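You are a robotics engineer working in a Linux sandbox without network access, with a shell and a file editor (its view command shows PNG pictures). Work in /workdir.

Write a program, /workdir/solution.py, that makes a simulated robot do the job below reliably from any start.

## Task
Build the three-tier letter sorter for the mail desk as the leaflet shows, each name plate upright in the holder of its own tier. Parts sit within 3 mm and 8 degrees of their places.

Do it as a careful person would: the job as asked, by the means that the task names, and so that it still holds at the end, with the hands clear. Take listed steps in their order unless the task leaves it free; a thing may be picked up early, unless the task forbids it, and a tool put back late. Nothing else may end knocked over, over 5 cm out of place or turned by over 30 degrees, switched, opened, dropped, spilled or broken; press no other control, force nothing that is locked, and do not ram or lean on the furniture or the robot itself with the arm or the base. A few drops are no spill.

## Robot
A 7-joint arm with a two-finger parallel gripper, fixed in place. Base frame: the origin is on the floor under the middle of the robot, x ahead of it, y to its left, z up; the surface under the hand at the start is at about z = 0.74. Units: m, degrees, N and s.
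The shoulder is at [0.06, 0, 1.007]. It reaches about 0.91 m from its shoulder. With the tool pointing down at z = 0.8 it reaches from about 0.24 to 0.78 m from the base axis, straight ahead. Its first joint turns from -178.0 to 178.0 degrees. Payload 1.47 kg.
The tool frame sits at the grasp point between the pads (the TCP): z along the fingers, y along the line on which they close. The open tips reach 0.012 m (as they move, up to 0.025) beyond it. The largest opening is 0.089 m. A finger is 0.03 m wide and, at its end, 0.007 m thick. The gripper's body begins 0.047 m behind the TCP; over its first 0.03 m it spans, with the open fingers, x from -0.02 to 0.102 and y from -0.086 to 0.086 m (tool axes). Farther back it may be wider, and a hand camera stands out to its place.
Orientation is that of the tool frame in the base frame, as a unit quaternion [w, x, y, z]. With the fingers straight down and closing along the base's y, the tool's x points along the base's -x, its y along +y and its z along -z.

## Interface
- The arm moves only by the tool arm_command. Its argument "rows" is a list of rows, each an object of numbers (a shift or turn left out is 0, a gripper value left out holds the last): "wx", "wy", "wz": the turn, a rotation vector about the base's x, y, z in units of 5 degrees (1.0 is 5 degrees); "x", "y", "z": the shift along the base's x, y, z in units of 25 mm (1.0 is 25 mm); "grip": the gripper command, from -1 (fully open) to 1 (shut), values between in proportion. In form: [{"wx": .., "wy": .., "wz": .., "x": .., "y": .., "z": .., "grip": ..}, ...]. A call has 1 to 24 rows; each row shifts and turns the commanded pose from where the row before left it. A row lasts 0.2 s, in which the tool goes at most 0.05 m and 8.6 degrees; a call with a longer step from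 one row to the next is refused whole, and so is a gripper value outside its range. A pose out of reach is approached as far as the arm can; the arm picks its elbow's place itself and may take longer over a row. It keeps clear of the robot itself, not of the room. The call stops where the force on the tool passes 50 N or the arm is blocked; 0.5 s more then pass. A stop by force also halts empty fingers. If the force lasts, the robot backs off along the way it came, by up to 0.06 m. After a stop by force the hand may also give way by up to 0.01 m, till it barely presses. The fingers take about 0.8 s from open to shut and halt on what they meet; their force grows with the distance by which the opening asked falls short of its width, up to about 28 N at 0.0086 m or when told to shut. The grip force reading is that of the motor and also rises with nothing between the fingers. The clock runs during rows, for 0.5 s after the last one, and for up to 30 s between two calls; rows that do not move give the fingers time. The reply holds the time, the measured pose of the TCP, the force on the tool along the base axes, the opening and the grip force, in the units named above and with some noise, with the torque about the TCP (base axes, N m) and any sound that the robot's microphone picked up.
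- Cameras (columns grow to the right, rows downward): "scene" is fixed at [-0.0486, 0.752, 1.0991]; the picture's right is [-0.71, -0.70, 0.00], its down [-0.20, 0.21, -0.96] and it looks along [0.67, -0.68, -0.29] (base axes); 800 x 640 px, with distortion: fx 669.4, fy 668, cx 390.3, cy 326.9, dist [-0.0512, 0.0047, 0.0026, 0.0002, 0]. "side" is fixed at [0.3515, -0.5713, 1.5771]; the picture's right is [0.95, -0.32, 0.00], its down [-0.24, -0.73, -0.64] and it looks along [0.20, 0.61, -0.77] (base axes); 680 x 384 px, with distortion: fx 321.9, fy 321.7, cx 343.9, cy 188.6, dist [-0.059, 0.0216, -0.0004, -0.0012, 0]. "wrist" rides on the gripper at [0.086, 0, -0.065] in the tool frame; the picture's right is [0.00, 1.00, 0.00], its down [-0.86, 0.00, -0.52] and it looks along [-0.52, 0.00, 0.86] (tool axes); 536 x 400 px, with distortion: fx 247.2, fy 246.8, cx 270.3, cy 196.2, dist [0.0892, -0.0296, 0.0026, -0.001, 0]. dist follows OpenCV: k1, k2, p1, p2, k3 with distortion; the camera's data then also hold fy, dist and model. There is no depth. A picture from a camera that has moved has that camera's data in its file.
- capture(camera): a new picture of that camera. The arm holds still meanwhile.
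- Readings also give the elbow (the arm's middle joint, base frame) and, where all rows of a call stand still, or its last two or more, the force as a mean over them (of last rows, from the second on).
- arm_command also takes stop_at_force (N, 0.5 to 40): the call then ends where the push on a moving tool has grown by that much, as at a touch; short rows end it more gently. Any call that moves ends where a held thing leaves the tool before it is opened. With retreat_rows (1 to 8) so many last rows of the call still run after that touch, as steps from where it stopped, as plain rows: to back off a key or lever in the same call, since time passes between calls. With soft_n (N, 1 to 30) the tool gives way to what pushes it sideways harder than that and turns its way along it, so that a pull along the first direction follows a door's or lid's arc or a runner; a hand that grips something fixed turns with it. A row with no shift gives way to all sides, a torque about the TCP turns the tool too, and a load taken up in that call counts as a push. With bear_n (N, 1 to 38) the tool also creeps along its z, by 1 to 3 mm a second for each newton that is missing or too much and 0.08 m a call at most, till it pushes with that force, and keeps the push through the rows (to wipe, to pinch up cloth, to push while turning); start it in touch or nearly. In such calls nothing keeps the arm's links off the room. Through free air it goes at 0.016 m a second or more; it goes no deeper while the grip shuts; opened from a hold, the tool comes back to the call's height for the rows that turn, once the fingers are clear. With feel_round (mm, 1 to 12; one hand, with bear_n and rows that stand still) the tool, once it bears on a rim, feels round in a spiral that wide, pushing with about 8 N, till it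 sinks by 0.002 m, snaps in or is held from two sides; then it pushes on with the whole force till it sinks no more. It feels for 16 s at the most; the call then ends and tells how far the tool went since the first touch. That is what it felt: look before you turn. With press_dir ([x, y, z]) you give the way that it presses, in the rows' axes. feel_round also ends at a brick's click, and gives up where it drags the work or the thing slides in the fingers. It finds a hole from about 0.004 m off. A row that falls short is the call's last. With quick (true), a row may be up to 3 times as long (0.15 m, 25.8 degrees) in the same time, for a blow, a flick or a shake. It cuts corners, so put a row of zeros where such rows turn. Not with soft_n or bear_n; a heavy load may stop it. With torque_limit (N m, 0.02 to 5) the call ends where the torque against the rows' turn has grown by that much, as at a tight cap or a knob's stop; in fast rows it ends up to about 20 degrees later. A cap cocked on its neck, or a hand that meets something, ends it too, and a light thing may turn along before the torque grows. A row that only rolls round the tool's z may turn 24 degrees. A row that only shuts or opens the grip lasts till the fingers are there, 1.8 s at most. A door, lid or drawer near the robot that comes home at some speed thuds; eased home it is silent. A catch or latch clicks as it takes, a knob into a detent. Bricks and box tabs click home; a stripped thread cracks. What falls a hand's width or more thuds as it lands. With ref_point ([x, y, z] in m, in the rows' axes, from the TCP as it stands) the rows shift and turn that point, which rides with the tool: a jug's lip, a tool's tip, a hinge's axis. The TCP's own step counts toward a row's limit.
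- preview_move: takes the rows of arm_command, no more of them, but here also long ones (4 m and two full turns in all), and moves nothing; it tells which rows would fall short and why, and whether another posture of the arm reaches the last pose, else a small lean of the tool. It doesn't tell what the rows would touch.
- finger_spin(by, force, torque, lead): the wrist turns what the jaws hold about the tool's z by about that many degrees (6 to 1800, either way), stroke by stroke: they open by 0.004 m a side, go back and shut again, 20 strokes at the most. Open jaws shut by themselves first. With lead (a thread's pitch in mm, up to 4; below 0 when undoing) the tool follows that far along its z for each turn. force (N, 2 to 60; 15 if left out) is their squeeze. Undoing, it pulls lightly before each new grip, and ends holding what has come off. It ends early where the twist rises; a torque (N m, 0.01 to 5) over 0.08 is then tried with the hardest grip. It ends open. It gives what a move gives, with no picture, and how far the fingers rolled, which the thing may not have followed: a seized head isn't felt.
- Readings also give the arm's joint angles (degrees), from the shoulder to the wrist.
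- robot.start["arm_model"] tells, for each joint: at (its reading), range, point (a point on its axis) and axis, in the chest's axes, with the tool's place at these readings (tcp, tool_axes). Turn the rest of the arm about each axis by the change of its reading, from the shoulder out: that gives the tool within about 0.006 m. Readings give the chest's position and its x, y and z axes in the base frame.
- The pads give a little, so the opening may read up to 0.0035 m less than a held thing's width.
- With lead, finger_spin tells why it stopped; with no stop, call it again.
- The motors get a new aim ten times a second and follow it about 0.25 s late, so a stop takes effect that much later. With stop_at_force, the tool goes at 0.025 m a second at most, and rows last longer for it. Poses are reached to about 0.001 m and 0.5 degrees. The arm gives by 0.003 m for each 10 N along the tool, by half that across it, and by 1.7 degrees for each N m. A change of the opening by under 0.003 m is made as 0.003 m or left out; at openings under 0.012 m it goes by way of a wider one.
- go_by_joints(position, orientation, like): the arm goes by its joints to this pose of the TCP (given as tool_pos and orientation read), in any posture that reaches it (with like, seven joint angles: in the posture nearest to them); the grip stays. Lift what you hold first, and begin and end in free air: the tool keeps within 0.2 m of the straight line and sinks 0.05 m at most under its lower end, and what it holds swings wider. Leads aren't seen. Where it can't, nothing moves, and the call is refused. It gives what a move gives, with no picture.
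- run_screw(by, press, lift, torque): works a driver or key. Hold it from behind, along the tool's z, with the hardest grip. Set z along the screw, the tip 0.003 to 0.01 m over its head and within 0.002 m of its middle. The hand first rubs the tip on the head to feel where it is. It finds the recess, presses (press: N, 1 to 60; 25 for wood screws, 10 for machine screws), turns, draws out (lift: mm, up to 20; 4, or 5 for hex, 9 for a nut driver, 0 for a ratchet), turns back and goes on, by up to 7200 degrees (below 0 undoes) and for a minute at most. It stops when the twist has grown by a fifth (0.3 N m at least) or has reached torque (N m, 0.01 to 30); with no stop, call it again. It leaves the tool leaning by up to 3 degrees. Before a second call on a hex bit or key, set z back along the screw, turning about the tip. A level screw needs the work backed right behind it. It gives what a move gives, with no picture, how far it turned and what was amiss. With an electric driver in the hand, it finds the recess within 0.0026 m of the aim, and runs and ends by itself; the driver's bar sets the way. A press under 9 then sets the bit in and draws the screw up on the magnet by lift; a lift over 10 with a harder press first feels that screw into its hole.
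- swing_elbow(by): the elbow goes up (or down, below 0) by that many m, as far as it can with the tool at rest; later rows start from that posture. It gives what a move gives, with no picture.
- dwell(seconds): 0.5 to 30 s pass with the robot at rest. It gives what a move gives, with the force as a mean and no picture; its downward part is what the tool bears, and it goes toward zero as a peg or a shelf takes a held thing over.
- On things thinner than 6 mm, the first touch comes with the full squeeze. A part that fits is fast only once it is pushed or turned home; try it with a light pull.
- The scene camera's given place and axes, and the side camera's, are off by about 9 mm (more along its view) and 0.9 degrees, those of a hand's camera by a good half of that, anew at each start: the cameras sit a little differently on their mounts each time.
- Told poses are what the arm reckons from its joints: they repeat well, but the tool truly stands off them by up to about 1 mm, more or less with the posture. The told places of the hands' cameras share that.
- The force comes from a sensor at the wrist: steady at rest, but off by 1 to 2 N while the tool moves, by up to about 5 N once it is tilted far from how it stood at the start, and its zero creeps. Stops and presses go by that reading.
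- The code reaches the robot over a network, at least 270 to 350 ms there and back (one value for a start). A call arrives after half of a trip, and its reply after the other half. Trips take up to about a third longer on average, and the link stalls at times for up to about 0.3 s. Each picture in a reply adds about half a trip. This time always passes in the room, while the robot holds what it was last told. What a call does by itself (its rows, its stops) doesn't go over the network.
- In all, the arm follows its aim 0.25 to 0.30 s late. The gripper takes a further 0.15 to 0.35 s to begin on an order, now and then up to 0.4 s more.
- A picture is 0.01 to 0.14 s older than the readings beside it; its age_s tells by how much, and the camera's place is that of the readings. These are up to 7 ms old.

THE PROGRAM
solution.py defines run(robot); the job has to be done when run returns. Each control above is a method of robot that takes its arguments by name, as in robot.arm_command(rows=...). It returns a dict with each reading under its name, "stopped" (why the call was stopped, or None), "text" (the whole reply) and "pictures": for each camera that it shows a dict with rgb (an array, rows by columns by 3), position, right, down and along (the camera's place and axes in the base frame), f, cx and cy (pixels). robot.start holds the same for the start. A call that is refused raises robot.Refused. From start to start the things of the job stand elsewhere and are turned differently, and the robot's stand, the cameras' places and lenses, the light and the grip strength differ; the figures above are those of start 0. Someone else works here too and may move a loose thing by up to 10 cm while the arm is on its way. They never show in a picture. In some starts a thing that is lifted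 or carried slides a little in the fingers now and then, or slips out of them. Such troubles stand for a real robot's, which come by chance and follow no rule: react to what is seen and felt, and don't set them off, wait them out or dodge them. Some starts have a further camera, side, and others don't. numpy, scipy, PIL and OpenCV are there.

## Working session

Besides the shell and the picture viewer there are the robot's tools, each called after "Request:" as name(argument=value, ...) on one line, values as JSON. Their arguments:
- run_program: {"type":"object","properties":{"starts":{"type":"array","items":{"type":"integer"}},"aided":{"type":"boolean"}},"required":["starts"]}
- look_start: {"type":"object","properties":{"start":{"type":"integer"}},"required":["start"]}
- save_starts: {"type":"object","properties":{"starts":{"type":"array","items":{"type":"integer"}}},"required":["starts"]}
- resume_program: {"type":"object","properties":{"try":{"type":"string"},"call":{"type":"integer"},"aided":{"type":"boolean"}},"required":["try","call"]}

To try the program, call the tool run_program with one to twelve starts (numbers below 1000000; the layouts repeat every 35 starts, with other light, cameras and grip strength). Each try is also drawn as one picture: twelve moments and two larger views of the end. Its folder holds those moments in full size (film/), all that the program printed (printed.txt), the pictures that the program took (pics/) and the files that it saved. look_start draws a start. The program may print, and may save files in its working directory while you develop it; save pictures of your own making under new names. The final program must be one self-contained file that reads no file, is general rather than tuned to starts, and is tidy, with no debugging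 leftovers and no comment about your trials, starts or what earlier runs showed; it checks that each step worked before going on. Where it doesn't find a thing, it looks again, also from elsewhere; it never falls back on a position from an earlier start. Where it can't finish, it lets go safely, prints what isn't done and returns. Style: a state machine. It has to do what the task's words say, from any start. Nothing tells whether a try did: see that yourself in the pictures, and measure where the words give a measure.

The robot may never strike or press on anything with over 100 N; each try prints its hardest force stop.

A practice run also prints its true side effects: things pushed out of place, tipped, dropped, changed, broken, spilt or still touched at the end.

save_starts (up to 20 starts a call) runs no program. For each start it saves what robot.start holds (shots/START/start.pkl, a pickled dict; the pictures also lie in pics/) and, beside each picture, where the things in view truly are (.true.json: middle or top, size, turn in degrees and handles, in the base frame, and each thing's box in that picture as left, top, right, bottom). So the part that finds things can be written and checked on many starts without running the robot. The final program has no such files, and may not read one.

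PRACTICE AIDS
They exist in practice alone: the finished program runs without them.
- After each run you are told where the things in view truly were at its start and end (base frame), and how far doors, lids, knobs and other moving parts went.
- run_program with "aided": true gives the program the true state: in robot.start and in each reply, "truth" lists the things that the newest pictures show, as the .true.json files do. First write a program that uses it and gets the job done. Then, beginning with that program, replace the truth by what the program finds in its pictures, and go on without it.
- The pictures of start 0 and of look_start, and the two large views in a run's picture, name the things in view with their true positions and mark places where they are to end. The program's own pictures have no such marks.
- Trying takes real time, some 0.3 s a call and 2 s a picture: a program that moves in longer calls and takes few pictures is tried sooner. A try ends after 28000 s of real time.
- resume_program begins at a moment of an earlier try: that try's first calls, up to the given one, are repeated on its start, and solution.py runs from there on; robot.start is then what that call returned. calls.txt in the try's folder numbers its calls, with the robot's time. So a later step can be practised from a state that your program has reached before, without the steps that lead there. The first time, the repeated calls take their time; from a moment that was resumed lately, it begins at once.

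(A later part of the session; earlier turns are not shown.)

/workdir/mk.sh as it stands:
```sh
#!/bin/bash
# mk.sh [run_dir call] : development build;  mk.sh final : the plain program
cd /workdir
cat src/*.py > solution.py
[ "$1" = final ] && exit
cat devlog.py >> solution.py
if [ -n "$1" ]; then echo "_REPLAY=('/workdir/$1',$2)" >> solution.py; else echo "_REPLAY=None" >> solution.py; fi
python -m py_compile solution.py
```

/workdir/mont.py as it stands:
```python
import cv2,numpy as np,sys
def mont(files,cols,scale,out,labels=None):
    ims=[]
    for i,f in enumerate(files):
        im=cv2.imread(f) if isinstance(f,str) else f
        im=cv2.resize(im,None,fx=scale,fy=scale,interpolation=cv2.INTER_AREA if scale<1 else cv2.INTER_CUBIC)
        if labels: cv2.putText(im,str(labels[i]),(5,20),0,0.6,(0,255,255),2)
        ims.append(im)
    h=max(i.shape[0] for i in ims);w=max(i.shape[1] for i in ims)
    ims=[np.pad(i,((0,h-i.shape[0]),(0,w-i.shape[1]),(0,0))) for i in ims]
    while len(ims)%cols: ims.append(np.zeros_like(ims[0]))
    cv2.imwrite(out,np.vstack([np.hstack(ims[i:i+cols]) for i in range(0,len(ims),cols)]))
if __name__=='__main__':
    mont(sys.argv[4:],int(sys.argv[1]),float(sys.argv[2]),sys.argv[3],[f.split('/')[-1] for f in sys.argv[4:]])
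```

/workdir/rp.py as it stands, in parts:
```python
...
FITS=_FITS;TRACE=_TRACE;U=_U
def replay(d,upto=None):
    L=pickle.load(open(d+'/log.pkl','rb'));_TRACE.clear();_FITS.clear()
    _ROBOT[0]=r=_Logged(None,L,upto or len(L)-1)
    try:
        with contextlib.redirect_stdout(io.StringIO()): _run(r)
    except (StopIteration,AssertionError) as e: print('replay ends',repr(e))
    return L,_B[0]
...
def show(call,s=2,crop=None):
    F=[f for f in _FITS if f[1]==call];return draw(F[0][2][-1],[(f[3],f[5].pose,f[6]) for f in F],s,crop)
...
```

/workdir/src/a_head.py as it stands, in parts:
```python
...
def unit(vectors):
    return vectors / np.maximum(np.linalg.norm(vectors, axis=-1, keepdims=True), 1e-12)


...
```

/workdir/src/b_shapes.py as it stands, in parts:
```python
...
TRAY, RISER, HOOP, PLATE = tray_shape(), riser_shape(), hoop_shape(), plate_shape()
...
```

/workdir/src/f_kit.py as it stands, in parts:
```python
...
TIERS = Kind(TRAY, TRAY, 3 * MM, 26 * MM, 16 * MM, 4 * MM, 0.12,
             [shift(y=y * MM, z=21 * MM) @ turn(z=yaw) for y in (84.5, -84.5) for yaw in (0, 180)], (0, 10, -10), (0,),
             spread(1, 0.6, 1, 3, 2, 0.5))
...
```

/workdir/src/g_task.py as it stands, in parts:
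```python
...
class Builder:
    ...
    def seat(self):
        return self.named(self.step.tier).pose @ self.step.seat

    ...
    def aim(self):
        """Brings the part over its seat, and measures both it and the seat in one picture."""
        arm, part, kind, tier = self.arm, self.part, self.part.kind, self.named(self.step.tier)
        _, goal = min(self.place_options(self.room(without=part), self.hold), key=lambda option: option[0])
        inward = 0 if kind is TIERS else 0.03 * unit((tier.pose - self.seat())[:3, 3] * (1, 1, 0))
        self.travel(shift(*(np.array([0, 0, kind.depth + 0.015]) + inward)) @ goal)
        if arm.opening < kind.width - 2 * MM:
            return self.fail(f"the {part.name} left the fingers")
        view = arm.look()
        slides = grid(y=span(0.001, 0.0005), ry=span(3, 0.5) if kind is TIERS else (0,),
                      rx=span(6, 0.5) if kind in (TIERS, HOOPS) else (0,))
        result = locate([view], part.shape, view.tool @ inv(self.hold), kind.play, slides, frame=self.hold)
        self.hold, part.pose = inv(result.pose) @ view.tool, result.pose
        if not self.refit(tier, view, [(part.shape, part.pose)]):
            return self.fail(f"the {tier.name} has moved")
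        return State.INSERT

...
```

Request:
run_program(starts=[38,39], aided=true)

```text
start 38: the program ran to its end; ended at 247 s after 103 calls; force stops 0; side effects: sorter mid is still touched; picture: runs/014_start38/film.png
truly, at the start (base frame, m): black letter tier middle [0.518, 0.057, 0.76], turned -90.0 degrees; blue letter tier middle [0.527, 0.314, 0.768], turned -90.0 degrees; tier riser middle [0.455, 0.488, 0.786], turned -90.0 degrees; tier riser middle [0.51, 0.488, 0.786], turned -90.0 degrees; tier riser middle [0.565, 0.488, 0.786], turned -90.0 degrees; tier riser middle [0.62, 0.488, 0.786], turned -90.0 degrees; carrying hoop middle [0.358, 0.31, 0.781], turned 0.0 degrees; red name plate middle [0.358, 0.478, 0.763], turned -90.0 degrees; yellow name plate middle [0.403, 0.478, 0.763], turned -90.0 degrees; white letter tier middle [0.527, -0.174, 0.768], turned -90.0 degrees; tier riser middle [0.455, -0.348, 0.786], turned -90.0 degrees; tier riser middle [0.51, -0.348, 0.786], turned -90.0 degrees; tier riser middle [0.565, -0.348, 0.786], turned -90.0 degrees; tier riser middle [0.62, -0.348, 0.786], turned -90.0 degrees; carrying hoop middle [0.358, -0.17, 0.781], turned 0.0 degrees; green name plate middle [0.375, -0.338, 0.763], turned -90.0 degrees
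truly, at the end (base frame, m): black letter tier middle [0.519, 0.057, 0.76], turned -89.0 degrees; blue letter tier middle [0.518, 0.056, 0.87], turned -90.0 degrees; tier riser middle [0.609, 0.152, 0.8], turned -29.0 degrees; tier riser middle [0.61, -0.037, 0.8], turned 180.0 degrees; tier riser middle [0.439, 0.15, 0.8], turned -89.0 degrees; tier riser middle [0.44, -0.038, 0.8], turned -119.0 degrees; carrying hoop middle [0.358, 0.31, 0.781], turned 0.0 degrees; red name plate middle [0.4, 0.055, 0.759], turned -89.0 degrees; yellow name plate middle [0.403, 0.478, 0.763], turned -90.0 degrees; white letter tier middle [0.527, -0.174, 0.768], turned -90.0 degrees; tier riser middle [0.455, -0.348, 0.786], turned -90.0 degrees; tier riser middle [0.51, -0.348, 0.786], turned -90.0 degrees; tier riser middle [0.565, -0.348, 0.786], turned -90.0 degrees; tier riser middle [0.62, -0.348, 0.786], turned -90.0 degrees; carrying hoop middle [0.358, -0.17, 0.781], turned 0.0 degrees; green name plate middle [0.375, -0.338, 0.763], turned -90.0 degrees
Stopped: the black tier has moved. Not done: blue tier onto the black tier and all that follows it.

start 39: the program ran to its end; ended at 439 s after 192 calls; force stops 0; side effects: sorter high is still touched; picture: runs/014_start39/film.png
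truly, at the start (base frame, m): black letter tier middle [0.502, 0.004, 0.76], turned -90.0 degrees; blue letter tier middle [0.477, 0.264, 0.768], turned -90.0 degrees; tier riser middle [0.405, 0.438, 0.786], turned -90.0 degrees; tier riser middle [0.46, 0.438, 0.786], turned -90.0 degrees; tier riser middle [0.515, 0.438, 0.786], turned -90.0 degrees; tier riser middle [0.57, 0.438, 0.786], turned -90.0 degrees; carrying hoop middle [0.308, 0.26, 0.781], turned 0.0 degrees; red name plate middle [0.308, 0.428, 0.763], turned -90.0 degrees; yellow name plate middle [0.353, 0.428, 0.763], turned -90.0 degrees; white letter tier middle [0.463, -0.253, 0.768], turned 179.0 degrees; tier riser middle [0.415, -0.412, 0.786], turned -86.0 degrees; tier riser middle [0.47, -0.408, 0.786], turned -86.0 degrees; tier riser middle [0.524, -0.404, 0.786], turned -86.0 degrees; tier riser middle [0.579, -0.4, 0.786], turned -86.0 degrees; carrying hoop middle [0.305, -0.241, 0.781], turned 4.0 degrees; green name plate middle [0.334, -0.407, 0.763], turned -86.0 degrees
truly, at the end (base frame, m): black letter tier middle [0.502, 0.004, 0.76], turned -90.0 degrees; blue letter tier middle [0.503, 0.003, 0.84], turned -90.0 degrees; tier riser middle [0.592, 0.098, 0.8], turned -60.0 degrees; tier riser middle [0.593, -0.09, 0.8], turned -180.0 degrees; tier riser middle [0.422, 0.097, 0.8], turned -121.0 degrees; tier riser middle [0.423, -0.09, 0.8], turned -120.0 degrees; carrying hoop middle [0.308, 0.26, 0.781], turned 0.0 degrees; red name plate middle [0.382, 0.004, 0.759], turned -90.0 degrees; yellow name plate middle [0.383, 0.003, 0.839], turned -90.0 degrees; white letter tier middle [0.502, 0.004, 0.95], turned -90.0 degrees; tier riser middle [0.593, 0.098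, 0.88], turned 35.0 degrees; tier riser middle [0.593, -0.09, 0.88], turned -25.0 degrees; tier riser middle [0.423, 0.097, 0.88], turned 35.0 degrees; tier riser middle [0.424, -0.091, 0.88], turned -56.0 degrees; carrying hoop middle [0.305, -0.241, 0.781], turned 4.0 degrees; green name plate middle [0.334, -0.407, 0.763], turned -86.0 degrees
Stopped: the blue tier has moved. Not done: white tier onto the blue tier and all that follows it.
```

```bash
cd /workdir; sed -n '/^INSPECT blue/,/^CHOOSE/p;/^INSPECT white/,$p' runs/014_start39/trace.txt | cut -c1-130 | grep -v "capture";sed -n '/^INSPECT blue/,$p' runs/014_start38/trace.txt | cut -c1-130 | grep -v "capture"; python - <<'E'
from rp import *
ims=[]
for d in ('39','38'):
    replay('runs/014_start'+d);ims+=[show(f[1],2) for f in FITS if f[0]=='aim' and f[3] is TRAY]
mont(ims,2,0.9,'v/a.png')
E
```

```text
INSPECT blue tier onto the black tier [after call 98]
  #99 arm_c 12 t 227.9 [481.7 178.9 832.7] F [0.0, 0.1, -0.3] w 25.6 j3 -9.4 
    refit n=169 s=0.78 d [ 0.4 -0.1 -0.3  0.   0.  -0.1] at [482.5 263.6 747.8] -0.1
GRASP blue tier onto the black tier [after call 100]
  #101 arm_c 9 t 231.4 [482.5 178.8 783.2] F [0.0, 0.3, -0.1] w 25.6 j3 -8.5 
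  #102 arm_c 1 t 233.1 [482.6 178.8 783.6] F [-0.6, 0.4, -0.1] w 2.7 j3 -8.5 
  #103 arm_c 4 t 234.7 [482.3 179.2 807.9] F [0.0, 0.4, -3.2] w 2.7 j3 -8.7 
AIM blue tier onto the black tier [after call 103]
  #104 arm_c 23 t 240.1 [507.6 -81.2 887.1] F [-0.2, 0.4, -2.5] w 2.7 j3 -23.5 
    aim n=79 s=0.66 d [ 0.1  0.1 -0.3 -0.5 -0.1  0. ] at [507.3   3.  851.2] 0.0
    refit n=54 s=0.81 d [-0.6 -0.2 -0.  -0.1  0.   0.1] at [507.    3.5 739.9] 0.1
INSERT blue tier onto the black tier [after call 105]
  #106 arm_c 4 t 242.3 [507.5 -81.1 873.1] F [-0.1, -0.3, -2.7] w 2.7 j3 -23.4 
  #107 arm_c 24 t 248.0 [507.3 -80.5 865.4] F [-0.1, 0.0, -2.6] w 2.7 j3 -23.3 
  #108 arm_c 1 t 249.1 [507.3 -80.9 865.5] F [-0.1, 0.1, -2.5] w 2.7 j3 -23.3 
  #109 arm_c 7 t 251.7 [507.7 -81.2 855.9] F [0.3, 0.0, -2.1] w 2.7 j3 -23.1 stopped in row 7: the force on the tool changed by as
RELEASE blue tier onto the black tier [after call 109]
  #110 arm_c 1 t 253.1 [507.8 -81.2 856. ] F [0.0, -0.5, -0.3] w 26.0 j3 -23.1 
  #111 arm_c 4 t 254.7 [507.1 -81.1 905.3] F [0.1, 0.2, -0.3] w 26.0 j3 -23.1 
VERIFY blue tier onto the black tier [after call 111]
    refit n=172 s=0.76 d [ 0.6 -0.1  0.2  0.1  0.  -0.1] at [507.5   3.4 820.1] -0.0
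CHOOSE yellow plate onto the blue tier [after call 112]
INSPECT white tier onto the blue tier [after call 184]
  #185 arm_c 18 t 423.5 [ 546.6 -259.1  833.6] F [0.0, 0.5, 0.1] w 25.6 j3 -26.3 
    refit n=221 s=0.84 d [-0.  -0.3 -0.1 -0.   0.1  0. ] at [ 462.5 -258.5  748.1] -90.8
GRASP white tier onto the blue tier [after call 186]
  #187 arm_c 9 t 426.9 [ 547.  -259.8  782.8] F [0.4, 0.7, 0.3] w 25.6 j3 -24.1 
  #188 arm_c 1 t 428.5 [ 547.1 -259.7  783.1] F [0.7, 0.7, 0.3] w 2.7 j3 -24.1 
  #189 arm_c 4 t 430.1 [ 547.2 -259.7  808.4] F [-0.1, 1.1, -2.3] w 2.7 j3 -25.2 
AIM white tier onto the blue tier [after call 189]
  #190 arm_c 24 t 435.8 [519.8 -22.3 964. ] F [0.3, 0.6, -2.7] w 2.7 j3 -14.4 
  #191 arm_c 9 t 438.4 [507.3  87.7 965.8] F [0.4, 0.9, -2.7] w 2.7 j3 -7.3 
    aim n=95 s=0.76 d [-0.5  0.5  0.2  0.8 -0.1  0.1] at [507.    3.1 929.6] 0.1
    refit n=0 s=0.00 d [0. 0. 0. 0. 0. 0.] at [508.4   3.  820.2] 0.2
GIVE_UP white tier onto the blue tier [after call 192]
INSPECT blue tier onto the black tier [after call 96]
  #97 arm_c 11 t 233.7 [532.  230.1 833.3] F [0.0, -0.1, 0.2] w 25.7 j3 0.8 
    refit n=187 s=0.75 d [ 0.1  0.   0.1  0.1 -0.  -0.1] at [532.1 313.9 748.4] -0.1
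GRASP blue tier onto the black tier [after call 98]
  #99 arm_c 9 t 237.2 [532.1 229.1 783.7] F [-0.3, -0.1, -0.1] w 25.7 j3 0.7 
  #100 arm_c 1 t 238.9 [532.  229.2 783.7] F [-0.5, 0.3, 0.2] w 2.7 j3 0.7 
  #101 arm_c 4 t 240.6 [532.  228.9 808.4] F [-0.2, -0.1, -2.6] w 2.7 j3 0.6 
AIM blue tier onto the black tier [after call 101]
  #102 arm_c 22 t 245.9 [523.9 -28.6 886.3] F [-0.2, -0.1, -2.7] w 2.7 j3 -10.5 
    aim n=54 s=0.70 d [-0.2  0.2  0.6 -0.3 -0.2  0.1] at [523.5  55.6 850.2] 0.1
    refit n=10 s=0.67 d [-6.1 -6.8  0.   0.   0.  -2.6] at [517.6  49.6 739.9] -2.1
GIVE_UP blue tier onto the black tier [after call 103]
```

View /workdir/v/a.png

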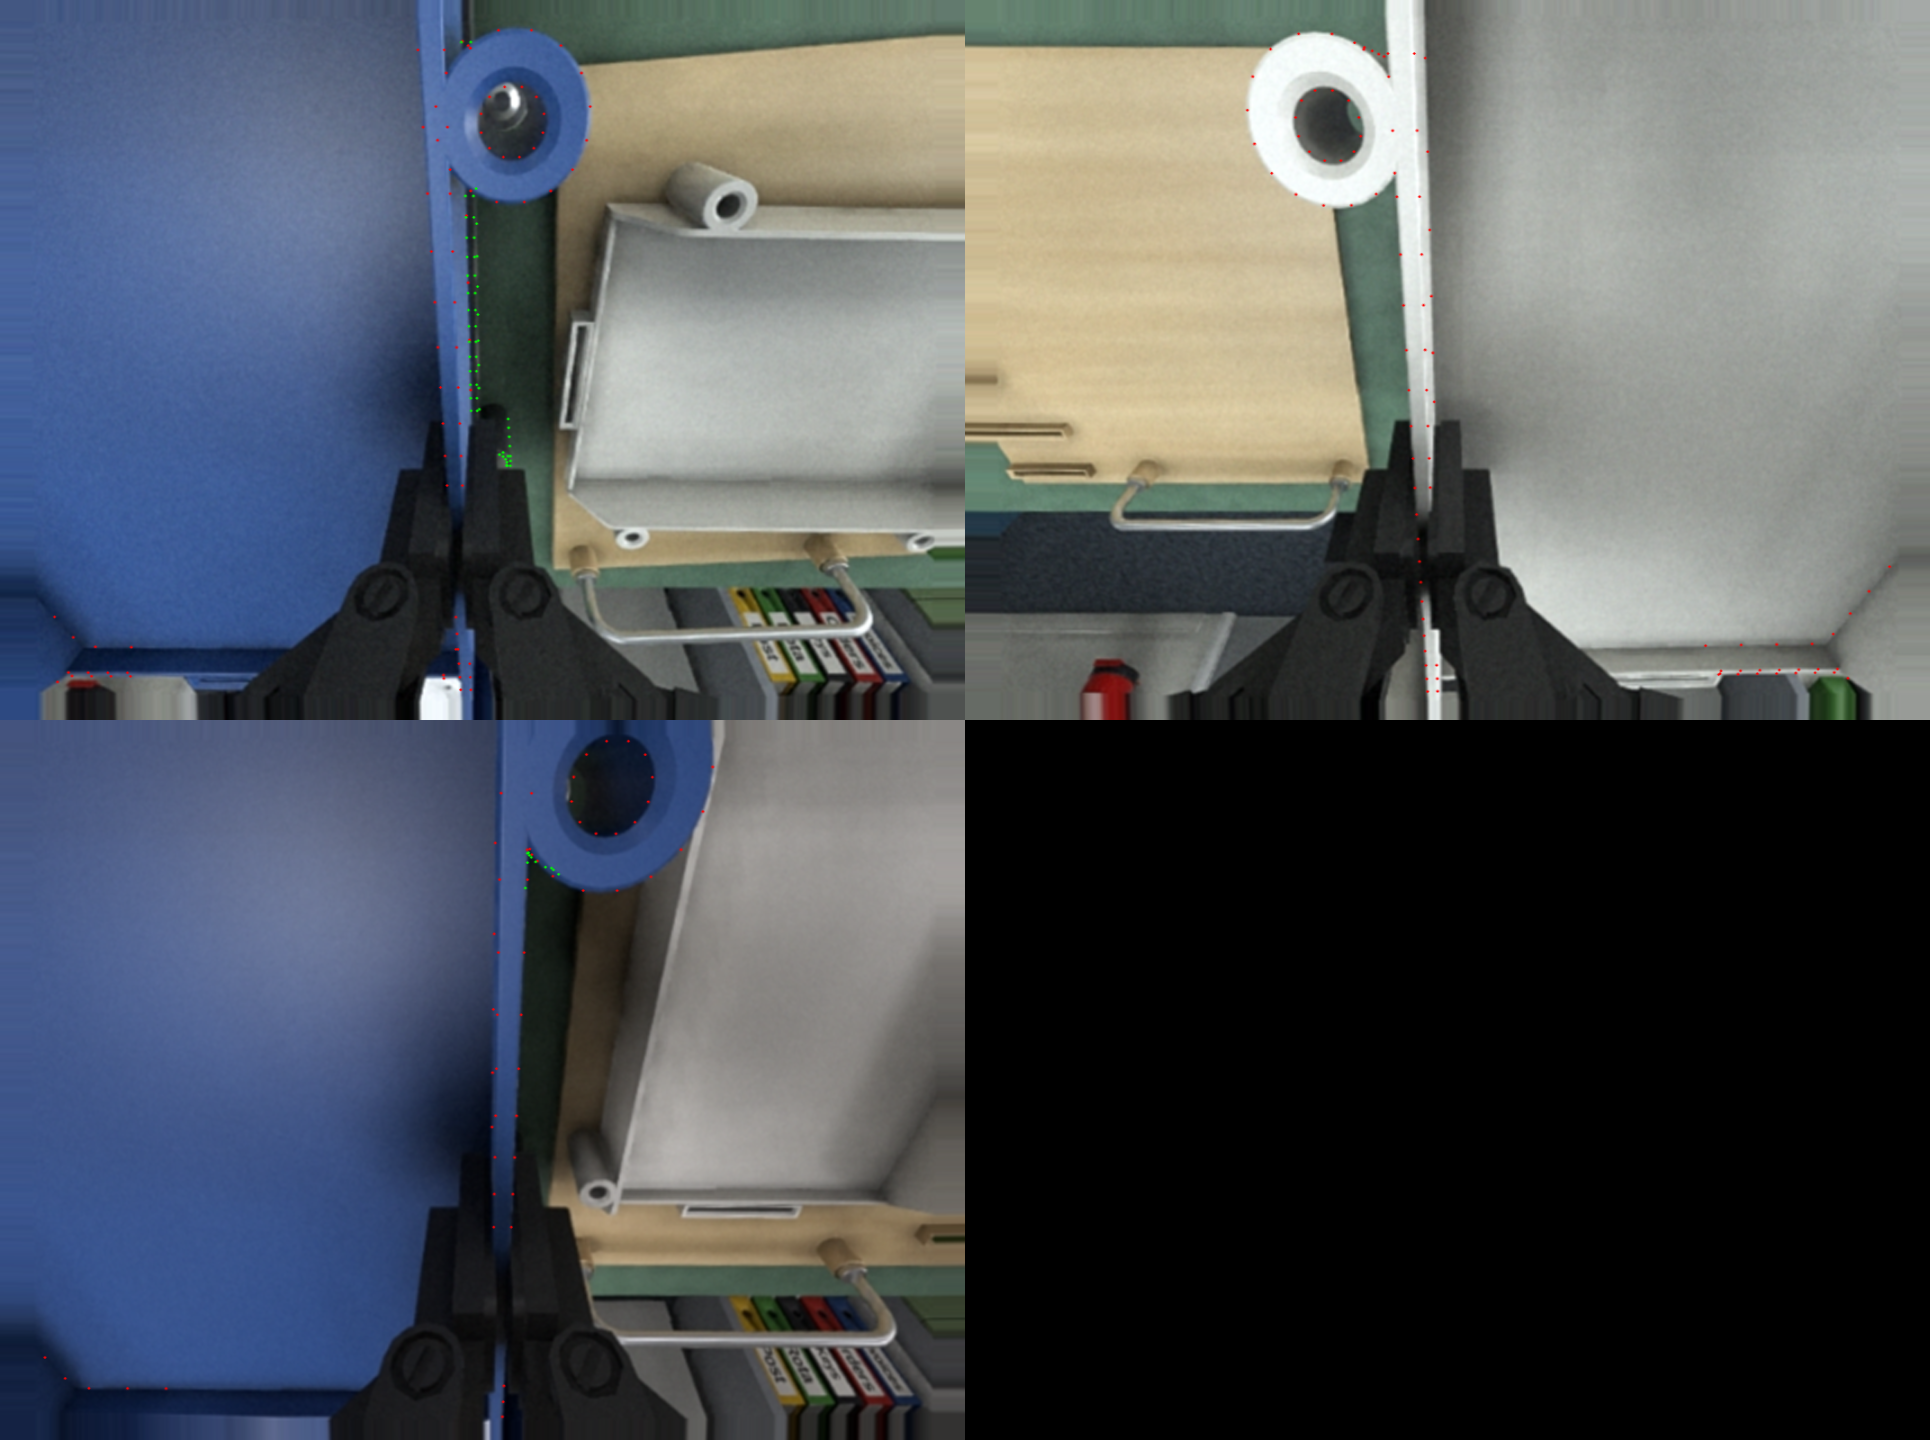

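```bash
cd /workdir; python - <<'E'
p='src/g_task.py';s=open(p).read()
s=s.replace('''        inward = 0 if kind is TIERS else 0.03 * unit((tier.pose - self.seat())[:3, 3] * (1, 1, 0))
''','''        inward = (0.08 if kind is TIERS else 0.03) * unit((tier.pose - goal)[:3, 3] * (1, 1, 0))
''')
open(p,'w').write(s)
E
./mk.sh runs/014_start39 189
```

```text
(no output)
```

Request:
resume_program(try="014_start39", call=189, aided=true)

```text
start 39: the program ran to its end; ended at 586 s after 61 calls; force stops 0; side effects: none; picture: runs/015_start39/film.png
truly, at the start (base frame, m): black letter tier middle [0.502, 0.004, 0.76], turned -90.0 degrees; blue letter tier middle [0.477, 0.264, 0.768], turned -90.0 degrees; tier riser middle [0.405, 0.438, 0.786], turned -90.0 degrees; tier riser middle [0.46, 0.438, 0.786], turned -90.0 degrees; tier riser middle [0.515, 0.438, 0.786], turned -90.0 degrees; tier riser middle [0.57, 0.438, 0.786], turned -90.0 degrees; carrying hoop middle [0.308, 0.26, 0.781], turned 0.0 degrees; red name plate middle [0.308, 0.428, 0.763], turned -90.0 degrees; yellow name plate middle [0.353, 0.428, 0.763], turned -90.0 degrees; white letter tier middle [0.463, -0.253, 0.768], turned 179.0 degrees; tier riser middle [0.415, -0.412, 0.786], turned -86.0 degrees; tier riser middle [0.47, -0.408, 0.786], turned -86.0 degrees; tier riser middle [0.524, -0.404, 0.786], turned -86.0 degrees; tier riser middle [0.579, -0.4, 0.786], turned -86.0 degrees; carrying hoop middle [0.305, -0.241, 0.781], turned 4.0 degrees; green name plate middle [0.334, -0.407, 0.763], turned -86.0 degrees
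truly, at the end (base frame, m): black letter tier middle [0.502, 0.004, 0.76], turned -90.0 degrees; blue letter tier middle [0.503, 0.003, 0.84], turned -90.0 degrees; tier riser middle [0.592, 0.098, 0.8], turned -60.0 degrees; tier riser middle [0.593, -0.09, 0.8], turned -180.0 degrees; tier riser middle [0.422, 0.097, 0.8], turned -121.0 degrees; tier riser middle [0.423, -0.09, 0.8], turned -120.0 degrees; carrying hoop middle [0.51, -0.091, 0.955], turned -90.0 degrees; red name plate middle [0.382, 0.004, 0.759], turned -90.0 degrees; yellow name plate middle [0.383, 0.003, 0.839], turned -90.0 degrees; white letter tier middle [0.504, 0.003, 0.92], turned -90.0 degrees; tier riser middle [0.593, 0.098, 0.88], turned 35.0 degrees; tier riser middle [0.594, -0.09, 0.88], turned -25.0 degrees; tier riser middle [0.423, 0.097, 0.88], turned 35.0 degrees; tier riser middle [0.424, -0.091, 0.88], turned -56.0 degrees; carrying hoop middle [0.508, 0.097, 0.955], turned 90.0 degrees; green name plate middle [0.383, 0.003, 0.919], turned 90.0 degrees
The letter sorter is built.
```

```bash
cd /workdir; ls; ls runs; wc -l src/*; cat mk.sh; cat src/a_head.py src/b_shapes.py
```

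```text
__pycache__
dev.py
devlog.py
dims.pkl
dry.py
exp_head.py
fitdims.py
geo.py
lib0.py
mk.sh
mont.py
pics
rp.py
runs
shots
solution.py
src
start0
summ.py
t1.py
t2.py
t3.py
t4.py
t5.py
truth.py
v
002_start1
004_start14
005_start3
006_start3
007_start0
007_start11
007_start13
007_start19
007_start28
007_start4
008_start38
009_start38
009_start39
010_start38
010_start39
011_start39
012_start39
013_start38
014_start38
014_start39
015_start39
   95 src/a_head.py
  215 src/b_shapes.py
  228 src/c_vision.py
  143 src/d_find.py
  134 src/e_arm.py
  110 src/f_kit.py
  294 src/g_task.py
 1219 total
#!/bin/bash
# mk.sh [run_dir call] : development build;  mk.sh final : the plain program
cd /workdir
cat src/*.py > solution.py
[ "$1" = final ] && exit
cat devlog.py >> solution.py
if [ -n "$1" ]; then echo "_REPLAY=('/workdir/$1',$2)" >> solution.py; else echo "_REPLAY=None" >> solution.py; fi
python -m py_compile solution.py
"""Builds the three-tier letter sorter in the leaflet's order.

Every part is found by matching its edge model to pictures of the wrist camera.  A state
machine takes the parts one by one: look, grasp, carry, aim, insert, verify.
Lengths are in metres, angles in degrees and poses are 4x4 matrices in the base frame.
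"""
import itertools
from dataclasses import dataclass
from enum import Enum, auto

import cv2
import numpy as np
from scipy.spatial.transform import Rotation

MM = 0.001
TABLE_Z = 0.74
BOARD_Z = TABLE_Z + 8 * MM


# ---------------------------------------------------------------- poses

def twist(vector):
    """Pose(s) from a shift and a rotation vector in radians."""
    vector = np.asarray(vector, float)
    result = np.zeros(vector.shape[:-1] + (4, 4))
    result[..., :3, :3] = Rotation.from_rotvec(vector[..., 3:]).as_matrix()
    result[..., :3, 3] = vector[..., :3]
    result[..., 3, 3] = 1
    return result


def untwist(pose):
    return np.r_[pose[:3, 3], Rotation.from_matrix(pose[:3, :3]).as_rotvec()]


def shift(x=0.0, y=0.0, z=0.0):
    return twist([x, y, z, 0, 0, 0])


def turn(x=0.0, y=0.0, z=0.0):
    return twist(np.r_[0, 0, 0, np.radians([x, y, z])])


def inv(pose):
    return np.linalg.inv(pose)


def apply(pose, points):
    return np.asarray(points) @ pose[:3, :3].T + pose[:3, 3]


def unit(vectors):
    return vectors / np.maximum(np.linalg.norm(vectors, axis=-1, keepdims=True), 1e-12)


def wrap(angle):
    return (angle + 180) % 360 - 180


def yaw_of(pose):
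    """Heading of a pose's x axis, read from its y axis so that a pitch does not matter."""
    heading = np.degrees(np.arctan2(pose[1, 1], pose[0, 1]))
    return wrap(heading - 90 if pose[2, 2] > 0 else heading + 90)


def lean_of(pose):
    """Angle between a pose's z axis and the vertical."""
    return np.degrees(np.arccos(min(1.0, abs(pose[2, 2]))))


def level(pose):
    return shift(*pose[:3, 3]) @ turn(z=yaw_of(pose))


def hand_pose(position, yaw, pitch=0.0):
    """Fingers down, the camera toward `yaw`, the tips swung that way by `pitch`."""
    return shift(*position) @ turn(z=yaw) @ turn(x=180) @ turn(y=pitch)


def span(reach, step):
    count = int(round(reach / step))
    return np.arange(-count, count + 1) * step


def grid(x=(0,), y=(0,), z=(0,), rx=(0,), ry=(0,), rz=(0,)):
    """All combinations of the given shifts and turns, as twist vectors."""
    axes = [x, y, z, np.radians(rx), np.radians(ry), np.radians(rz)]
    return np.stack(np.meshgrid(*axes, indexing="ij"), -1).reshape(-1, 6).astype(float)


def spread(x, y, z, rx, ry, rz):
    """Expected errors of a pose, given in millimetres and degrees."""
    return np.r_[np.array([x, y, z]) * MM, np.radians([rx, ry, rz])]


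# ---------------------------------------------------------------- shapes

class Shape:
    """Sharp edges, round rods and convex solids of a thing.  It is built in millimetres."""
    FACES = 14

    def __init__(self, step):
        self.step = step
        self.points, self.tangents = np.zeros((0, 3)), np.zeros((0, 3))
        self.rod_points, self.rod_tangents = np.zeros((0, 3)), np.zeros((0, 3))
        self.rod_radii = np.zeros(0)
        self.solids = np.zeros((0, self.FACES, 4))
        self.hull = np.zeros((0, 3))

    def _along(self, start, end, step):
        start, end = np.array(start, float), np.array(end, float)
        count = max(1, int(round(np.linalg.norm(end - start) / (step or self.step))))
        share = (np.arange(count)[:, None] + 0.5) / count
        return (start + share * (end - start)) * MM, np.tile(unit(end - start), (count, 1))

    def _edge(self, points, tangents):
        self.points = np.vstack([self.points, points])
        self.tangents = np.vstack([self.tangents, tangents])

    def line(self, start, end, step=None):
        self._edge(*self._along(start, end, step))

    def ring(self, centre, radius, count):
        angle = (np.arange(count) + 0.5) * 2 * np.pi / count
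        outward = np.c_[np.cos(angle), np.sin(angle), np.zeros(count)]
        self._edge((centre + radius * outward) * MM, np.cross([0, 0, 1], outward))

    def _solid(self, normals, offsets):
        planes = np.c_[normals, np.asarray(offsets) * MM]
        planes = planes[np.minimum(np.arange(self.FACES), len(planes) - 1)]
        self.solids = np.concatenate([self.solids, planes[None]])

    def block(self, corner, opposite, cut=None):
        """A box, optionally cut by a plane given as (outward normal, point)."""
        low, high = np.minimum(corner, opposite), np.maximum(corner, opposite)
        normals, offsets = np.vstack([np.eye(3), -np.eye(3)]), np.r_[high, -low]
        sides = [np.linspace(a, b, int((b - a) // 12) + 2) for a, b in zip(low, high)]
        points = np.array(list(itertools.product(*sides)))
        if cut:
            normal = unit(np.array(cut[0], float))
            normals, offsets = np.vstack([normals, normal]), np.r_[offsets, normal @ cut[1]]
            points = points[points @ normal <= offsets[-1] + 1e-6]
        self._solid(normals, offsets)
        self.hull = np.vstack([self.hull, points * MM])

    def rod(self, start, end, radius, step=None):
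        points, tangents = self._along(start, end, step)
        self.rod_points = np.vstack([self.rod_points, points])
        self.rod_tangents = np.vstack([self.rod_tangents, tangents])
        self.rod_radii = np.r_[self.rod_radii, np.full(len(points), radius * MM)]
        axis = tangents[0]
        across = unit(np.cross(axis, np.eye(3)[np.argmin(abs(axis))]))
        angle = np.arange(12)[:, None] * np.pi / 6
        sides = np.cos(angle) * across + np.sin(angle) * np.cross(axis, across)
        self._solid(np.vstack([sides, axis, -axis]),
                    np.r_[sides @ start + 0.96 * radius, axis @ end, -axis @ start])
        stations = np.linspace(start, end, int(np.linalg.norm(np.subtract(end, start)) // 12) + 2)
        self.hull = np.vstack([self.hull, (stations[:, None] + radius * sides[::3]).reshape(-1, 3) * MM])

    def joined(self, other, pose):
        """A new shape: this one together with another that stands at `pose`."""
        both, axes = Shape(self.step), pose[:3, :3].T
        for name in ("points", "rod_points", "hull"):
            setattr(both, name, np.vstack([getattr(self, name), apply(pose, getattr(other, name))]))
        for name in ("tangents", "rod_tangents"):
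            setattr(both, name, np.vstack([getattr(self, name), getattr(other, name) @ axes]))
        both.rod_radii = np.r_[self.rod_radii, other.rod_radii]
        normals = other.solids[..., :3] @ axes
        both.solids = np.concatenate([self.solids, np.dstack([normals, other.solids[..., 3] + normals @ pose[:3, 3]])])
        return both

    def outline(self, eye):
        """Points and directions of all edges and rod contours, as seen from `eye`."""
        sight = eye - self.rod_points
        sight -= (sight * self.rod_tangents).sum(1, keepdims=True) * self.rod_tangents
        sine = np.minimum(self.rod_radii / np.maximum(np.linalg.norm(sight, axis=1), 1e-9), 1)[:, None]
        centre = self.rod_points + unit(sight) * sine * self.rod_radii[:, None]
        aside = unit(np.cross(sight, self.rod_tangents)) * np.sqrt(1 - sine ** 2) * self.rod_radii[:, None]
        return (np.vstack([self.points, centre + aside, centre - aside]),
                np.vstack([self.tangents, self.rod_tangents, self.rod_tangents]))

    def hides(self, eye, points):
        """Which of the points lie behind or within this shape."""
        room = self.solids[..., 3] - 0.2 * MM - self.solids[..., :3] @ eye
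        rate = ((points - eye) @ self.solids[..., :3].reshape(-1, 3).T).reshape(len(points), *room.shape)
        crossing = room / np.where(rate == 0, 1e-12, rate)
        enter = np.where(rate < 0, crossing, 0).max(2, initial=0)
        leave = np.where(rate >= 0, crossing, 1).min(2, initial=1)
        return (enter < leave).any(1)


BOSSES = [(x, y) for x in (85, -85) for y in (94, -94)]


def tray_shape():
    """Origin under the middle of the floor; the name plate's holder lies toward -x."""
    shape = Shape(step=8)
    for side in (1, -1):
        for y in (86 * side, 83 * side):
            shape.line((-100, y, 40), (120, y, 40))
            shape.line((-120, y, 14), (-100, y, 40))
        shape.line((-120, 86 * side, 0), (120, 86 * side, 0), 16)
        shape.line((-117, 83 * side, 4.3), (117, 83 * side, 4.3), 16)
        shape.line((120, 86 * side, 0), (120, 86 * side, 40))
        shape.line((-120, 86 * side, 0), (-120, 86 * side, 14))
        shape.line((-130.4, 34 * side, 13), (-120, 34 * side, 13), 4)
        shape.line((-130.4, 34 * side, 0), (-130.4, 34 * side, 13), 4)
        shape.line((-127, 30.6 * side, 12.6), (-123.4, 30.6 * side, 12.6), 2)
        shape.block((-120, 83 * side, 0), (120, 86 * side, 40), cut=((-26, 0, 20), (-100, 0, 40)))
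    for x, z, step in ((120, 40, 8), (117, 40, 8), (120, 0, 16), (117, 4.3, 16),
                       (-120, 14, 8), (-117, 14, 8), (-120, 0, 8), (-117, 4.3, 16)):
        shape.line((x, -85, z), (x, 85, z), step)
    for x, z in ((-130.4, 0), (-130.4, 13), (-127.1, 12.6), (-123.3, 12.6)):
        shape.line((x, -31, z), (x, 31, z), 5)
    for x, y in BOSSES:
        shape.ring((x, y, 39.8), 9.5, 16)
        shape.ring((x, y, 39.2), 4.0, 12)
        shape.rod((x, y, 0), (x, y, 39), 9.5)
    shape.block((-120, -86, 0), (120, 86, 4))
    shape.block((117, -86, 0), (120, 86, 40))
    shape.block((-120, -86, 0), (-117, 86, 14))
    shape.block((-130.4, -34, 0), (-120, 34, 12.6))
    return shape


def add_sleeve(shape, x, top):
    """The wooden sleeve in which a pin stands on the kit's board."""
    shape.rod((x, 0, top - 18), (x, 0, top), 9.5)
    shape.ring((x, 0, top - 18), 9.5, 16)
    shape.ring((x, 0, top), 9.5, 16)


def riser_shape(sleeved=False):
    """Origin in the middle, z along the pins."""
    shape = Shape(step=4)
    shape.rod((0, 0, -20), (0, 0, 20), 7.5)
    for end in (1, -1):
        shape.rod((0, 0, 20 * end), (0, 0, 34 * end), 4)
        shape.ring((0, 0, 20 * end), 7.5, 20)
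        shape.ring((0, 0, 20 * end), 4, 10)
        shape.ring((0, 0, 34 * end), 4, 12)
        shape.ring((0, 0, 36 * end), 2.5, 8)
    if sleeved:
        add_sleeve(shape, 0, -20)
    return shape


def add_leg(shape, x, sleeved):
    shape.rod((x, 0, 20), (x, 0, 39), 4)
    shape.rod((x, 0, 16), (x, 0, 20), 7.5)
    shape.rod((x, 0, 0), (x, 0, 16), 4)
    shape.ring((x, 0, 20), 7.5, 20)
    shape.ring((x, 0, 16), 7.5, 12)
    if sleeved:
        add_sleeve(shape, x, 16)
    return shape


def hoop_shape(sleeved=False):
    """Origin midway between the tips of the legs, x along the bar."""
    shape = Shape(step=5)
    shape.rod((-65, 0, 59), (65, 0, 59), 4, 8)
    for side in (1, -1):
        bend = [(side * (65 + 20 * np.sin(a)), 0, 39 + 20 * np.cos(a)) for a in np.linspace(0, np.pi / 2, 7)]
        for start, end in zip(bend, bend[1:]):
            shape.rod(start, end, 4)
        add_leg(shape, 85 * side, sleeved)
    return shape


def plate_shape(exposed_from=-15):
    """Origin in the middle, x along the lettering and z up it."""
    shape = Shape(step=4)
    for a in (1, -1):
        for z in (15, -15) if exposed_from == -15 else (15,):
            shape.line((-30, 1.5 * a, z), (30, 1.5 * a, z))
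            shape.line((30 * a, -0.9, z), (30 * a, 0.9, z), 0.45)
        for b in (1, -1):
            shape.line((30 * a, 1.5 * b, exposed_from), (30 * a, 1.5 * b, 15), 3)
    shape.block((-30, -1.5, -15), (30, 1.5, 15))
    return shape


def tip_reach(opening):
    """How far the fingertips stand out beyond the TCP; the fingers swing on 55 mm links."""
    return np.sqrt((55 * MM) ** 2 - (opening / 2 - 9 * MM) ** 2) - 30 * MM


def hand_shape(opening, with_body=True):
    """The gripper in the tool frame."""
    shape = Shape(step=8)
    tip, gap = tip_reach(opening) / MM, opening / 2 / MM
    for side in (1, -1):
        shape.block((-16, side * (gap - 0.5), tip + 0.8), (16, side * (gap + 8), tip - 22))
        shape.block((-16, side * (gap - 0.5), tip - 18), (16, side * (gap + 15), tip - 42))
        shape.block((-19, side * (gap + 3), tip - 38), (19, side * (gap + 27), tip - 55))
        shape.block((-19, side * (gap + 3), tip - 50), (19, side * (gap + 42), tip - 75))
    if with_body:
        shape.block((-24, -55, -47), (24, 55, -110))
        shape.block((-45, -45, -110), (45, 45, -200))
        shape.block((24, -25, -47), (102, 25, -90))
    return shape


TRAY, RISER, HOOP, PLATE = tray_shape(), riser_shape(), hoop_shape(), plate_shape()
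STORED_RISER, STORED_HOOP = riser_shape(sleeved=True), hoop_shape(sleeved=True)
STORED_LEG = add_leg(Shape(step=5), 0, sleeved=True)
STANDING_PLATE = plate_shape(exposed_from=-4)
```

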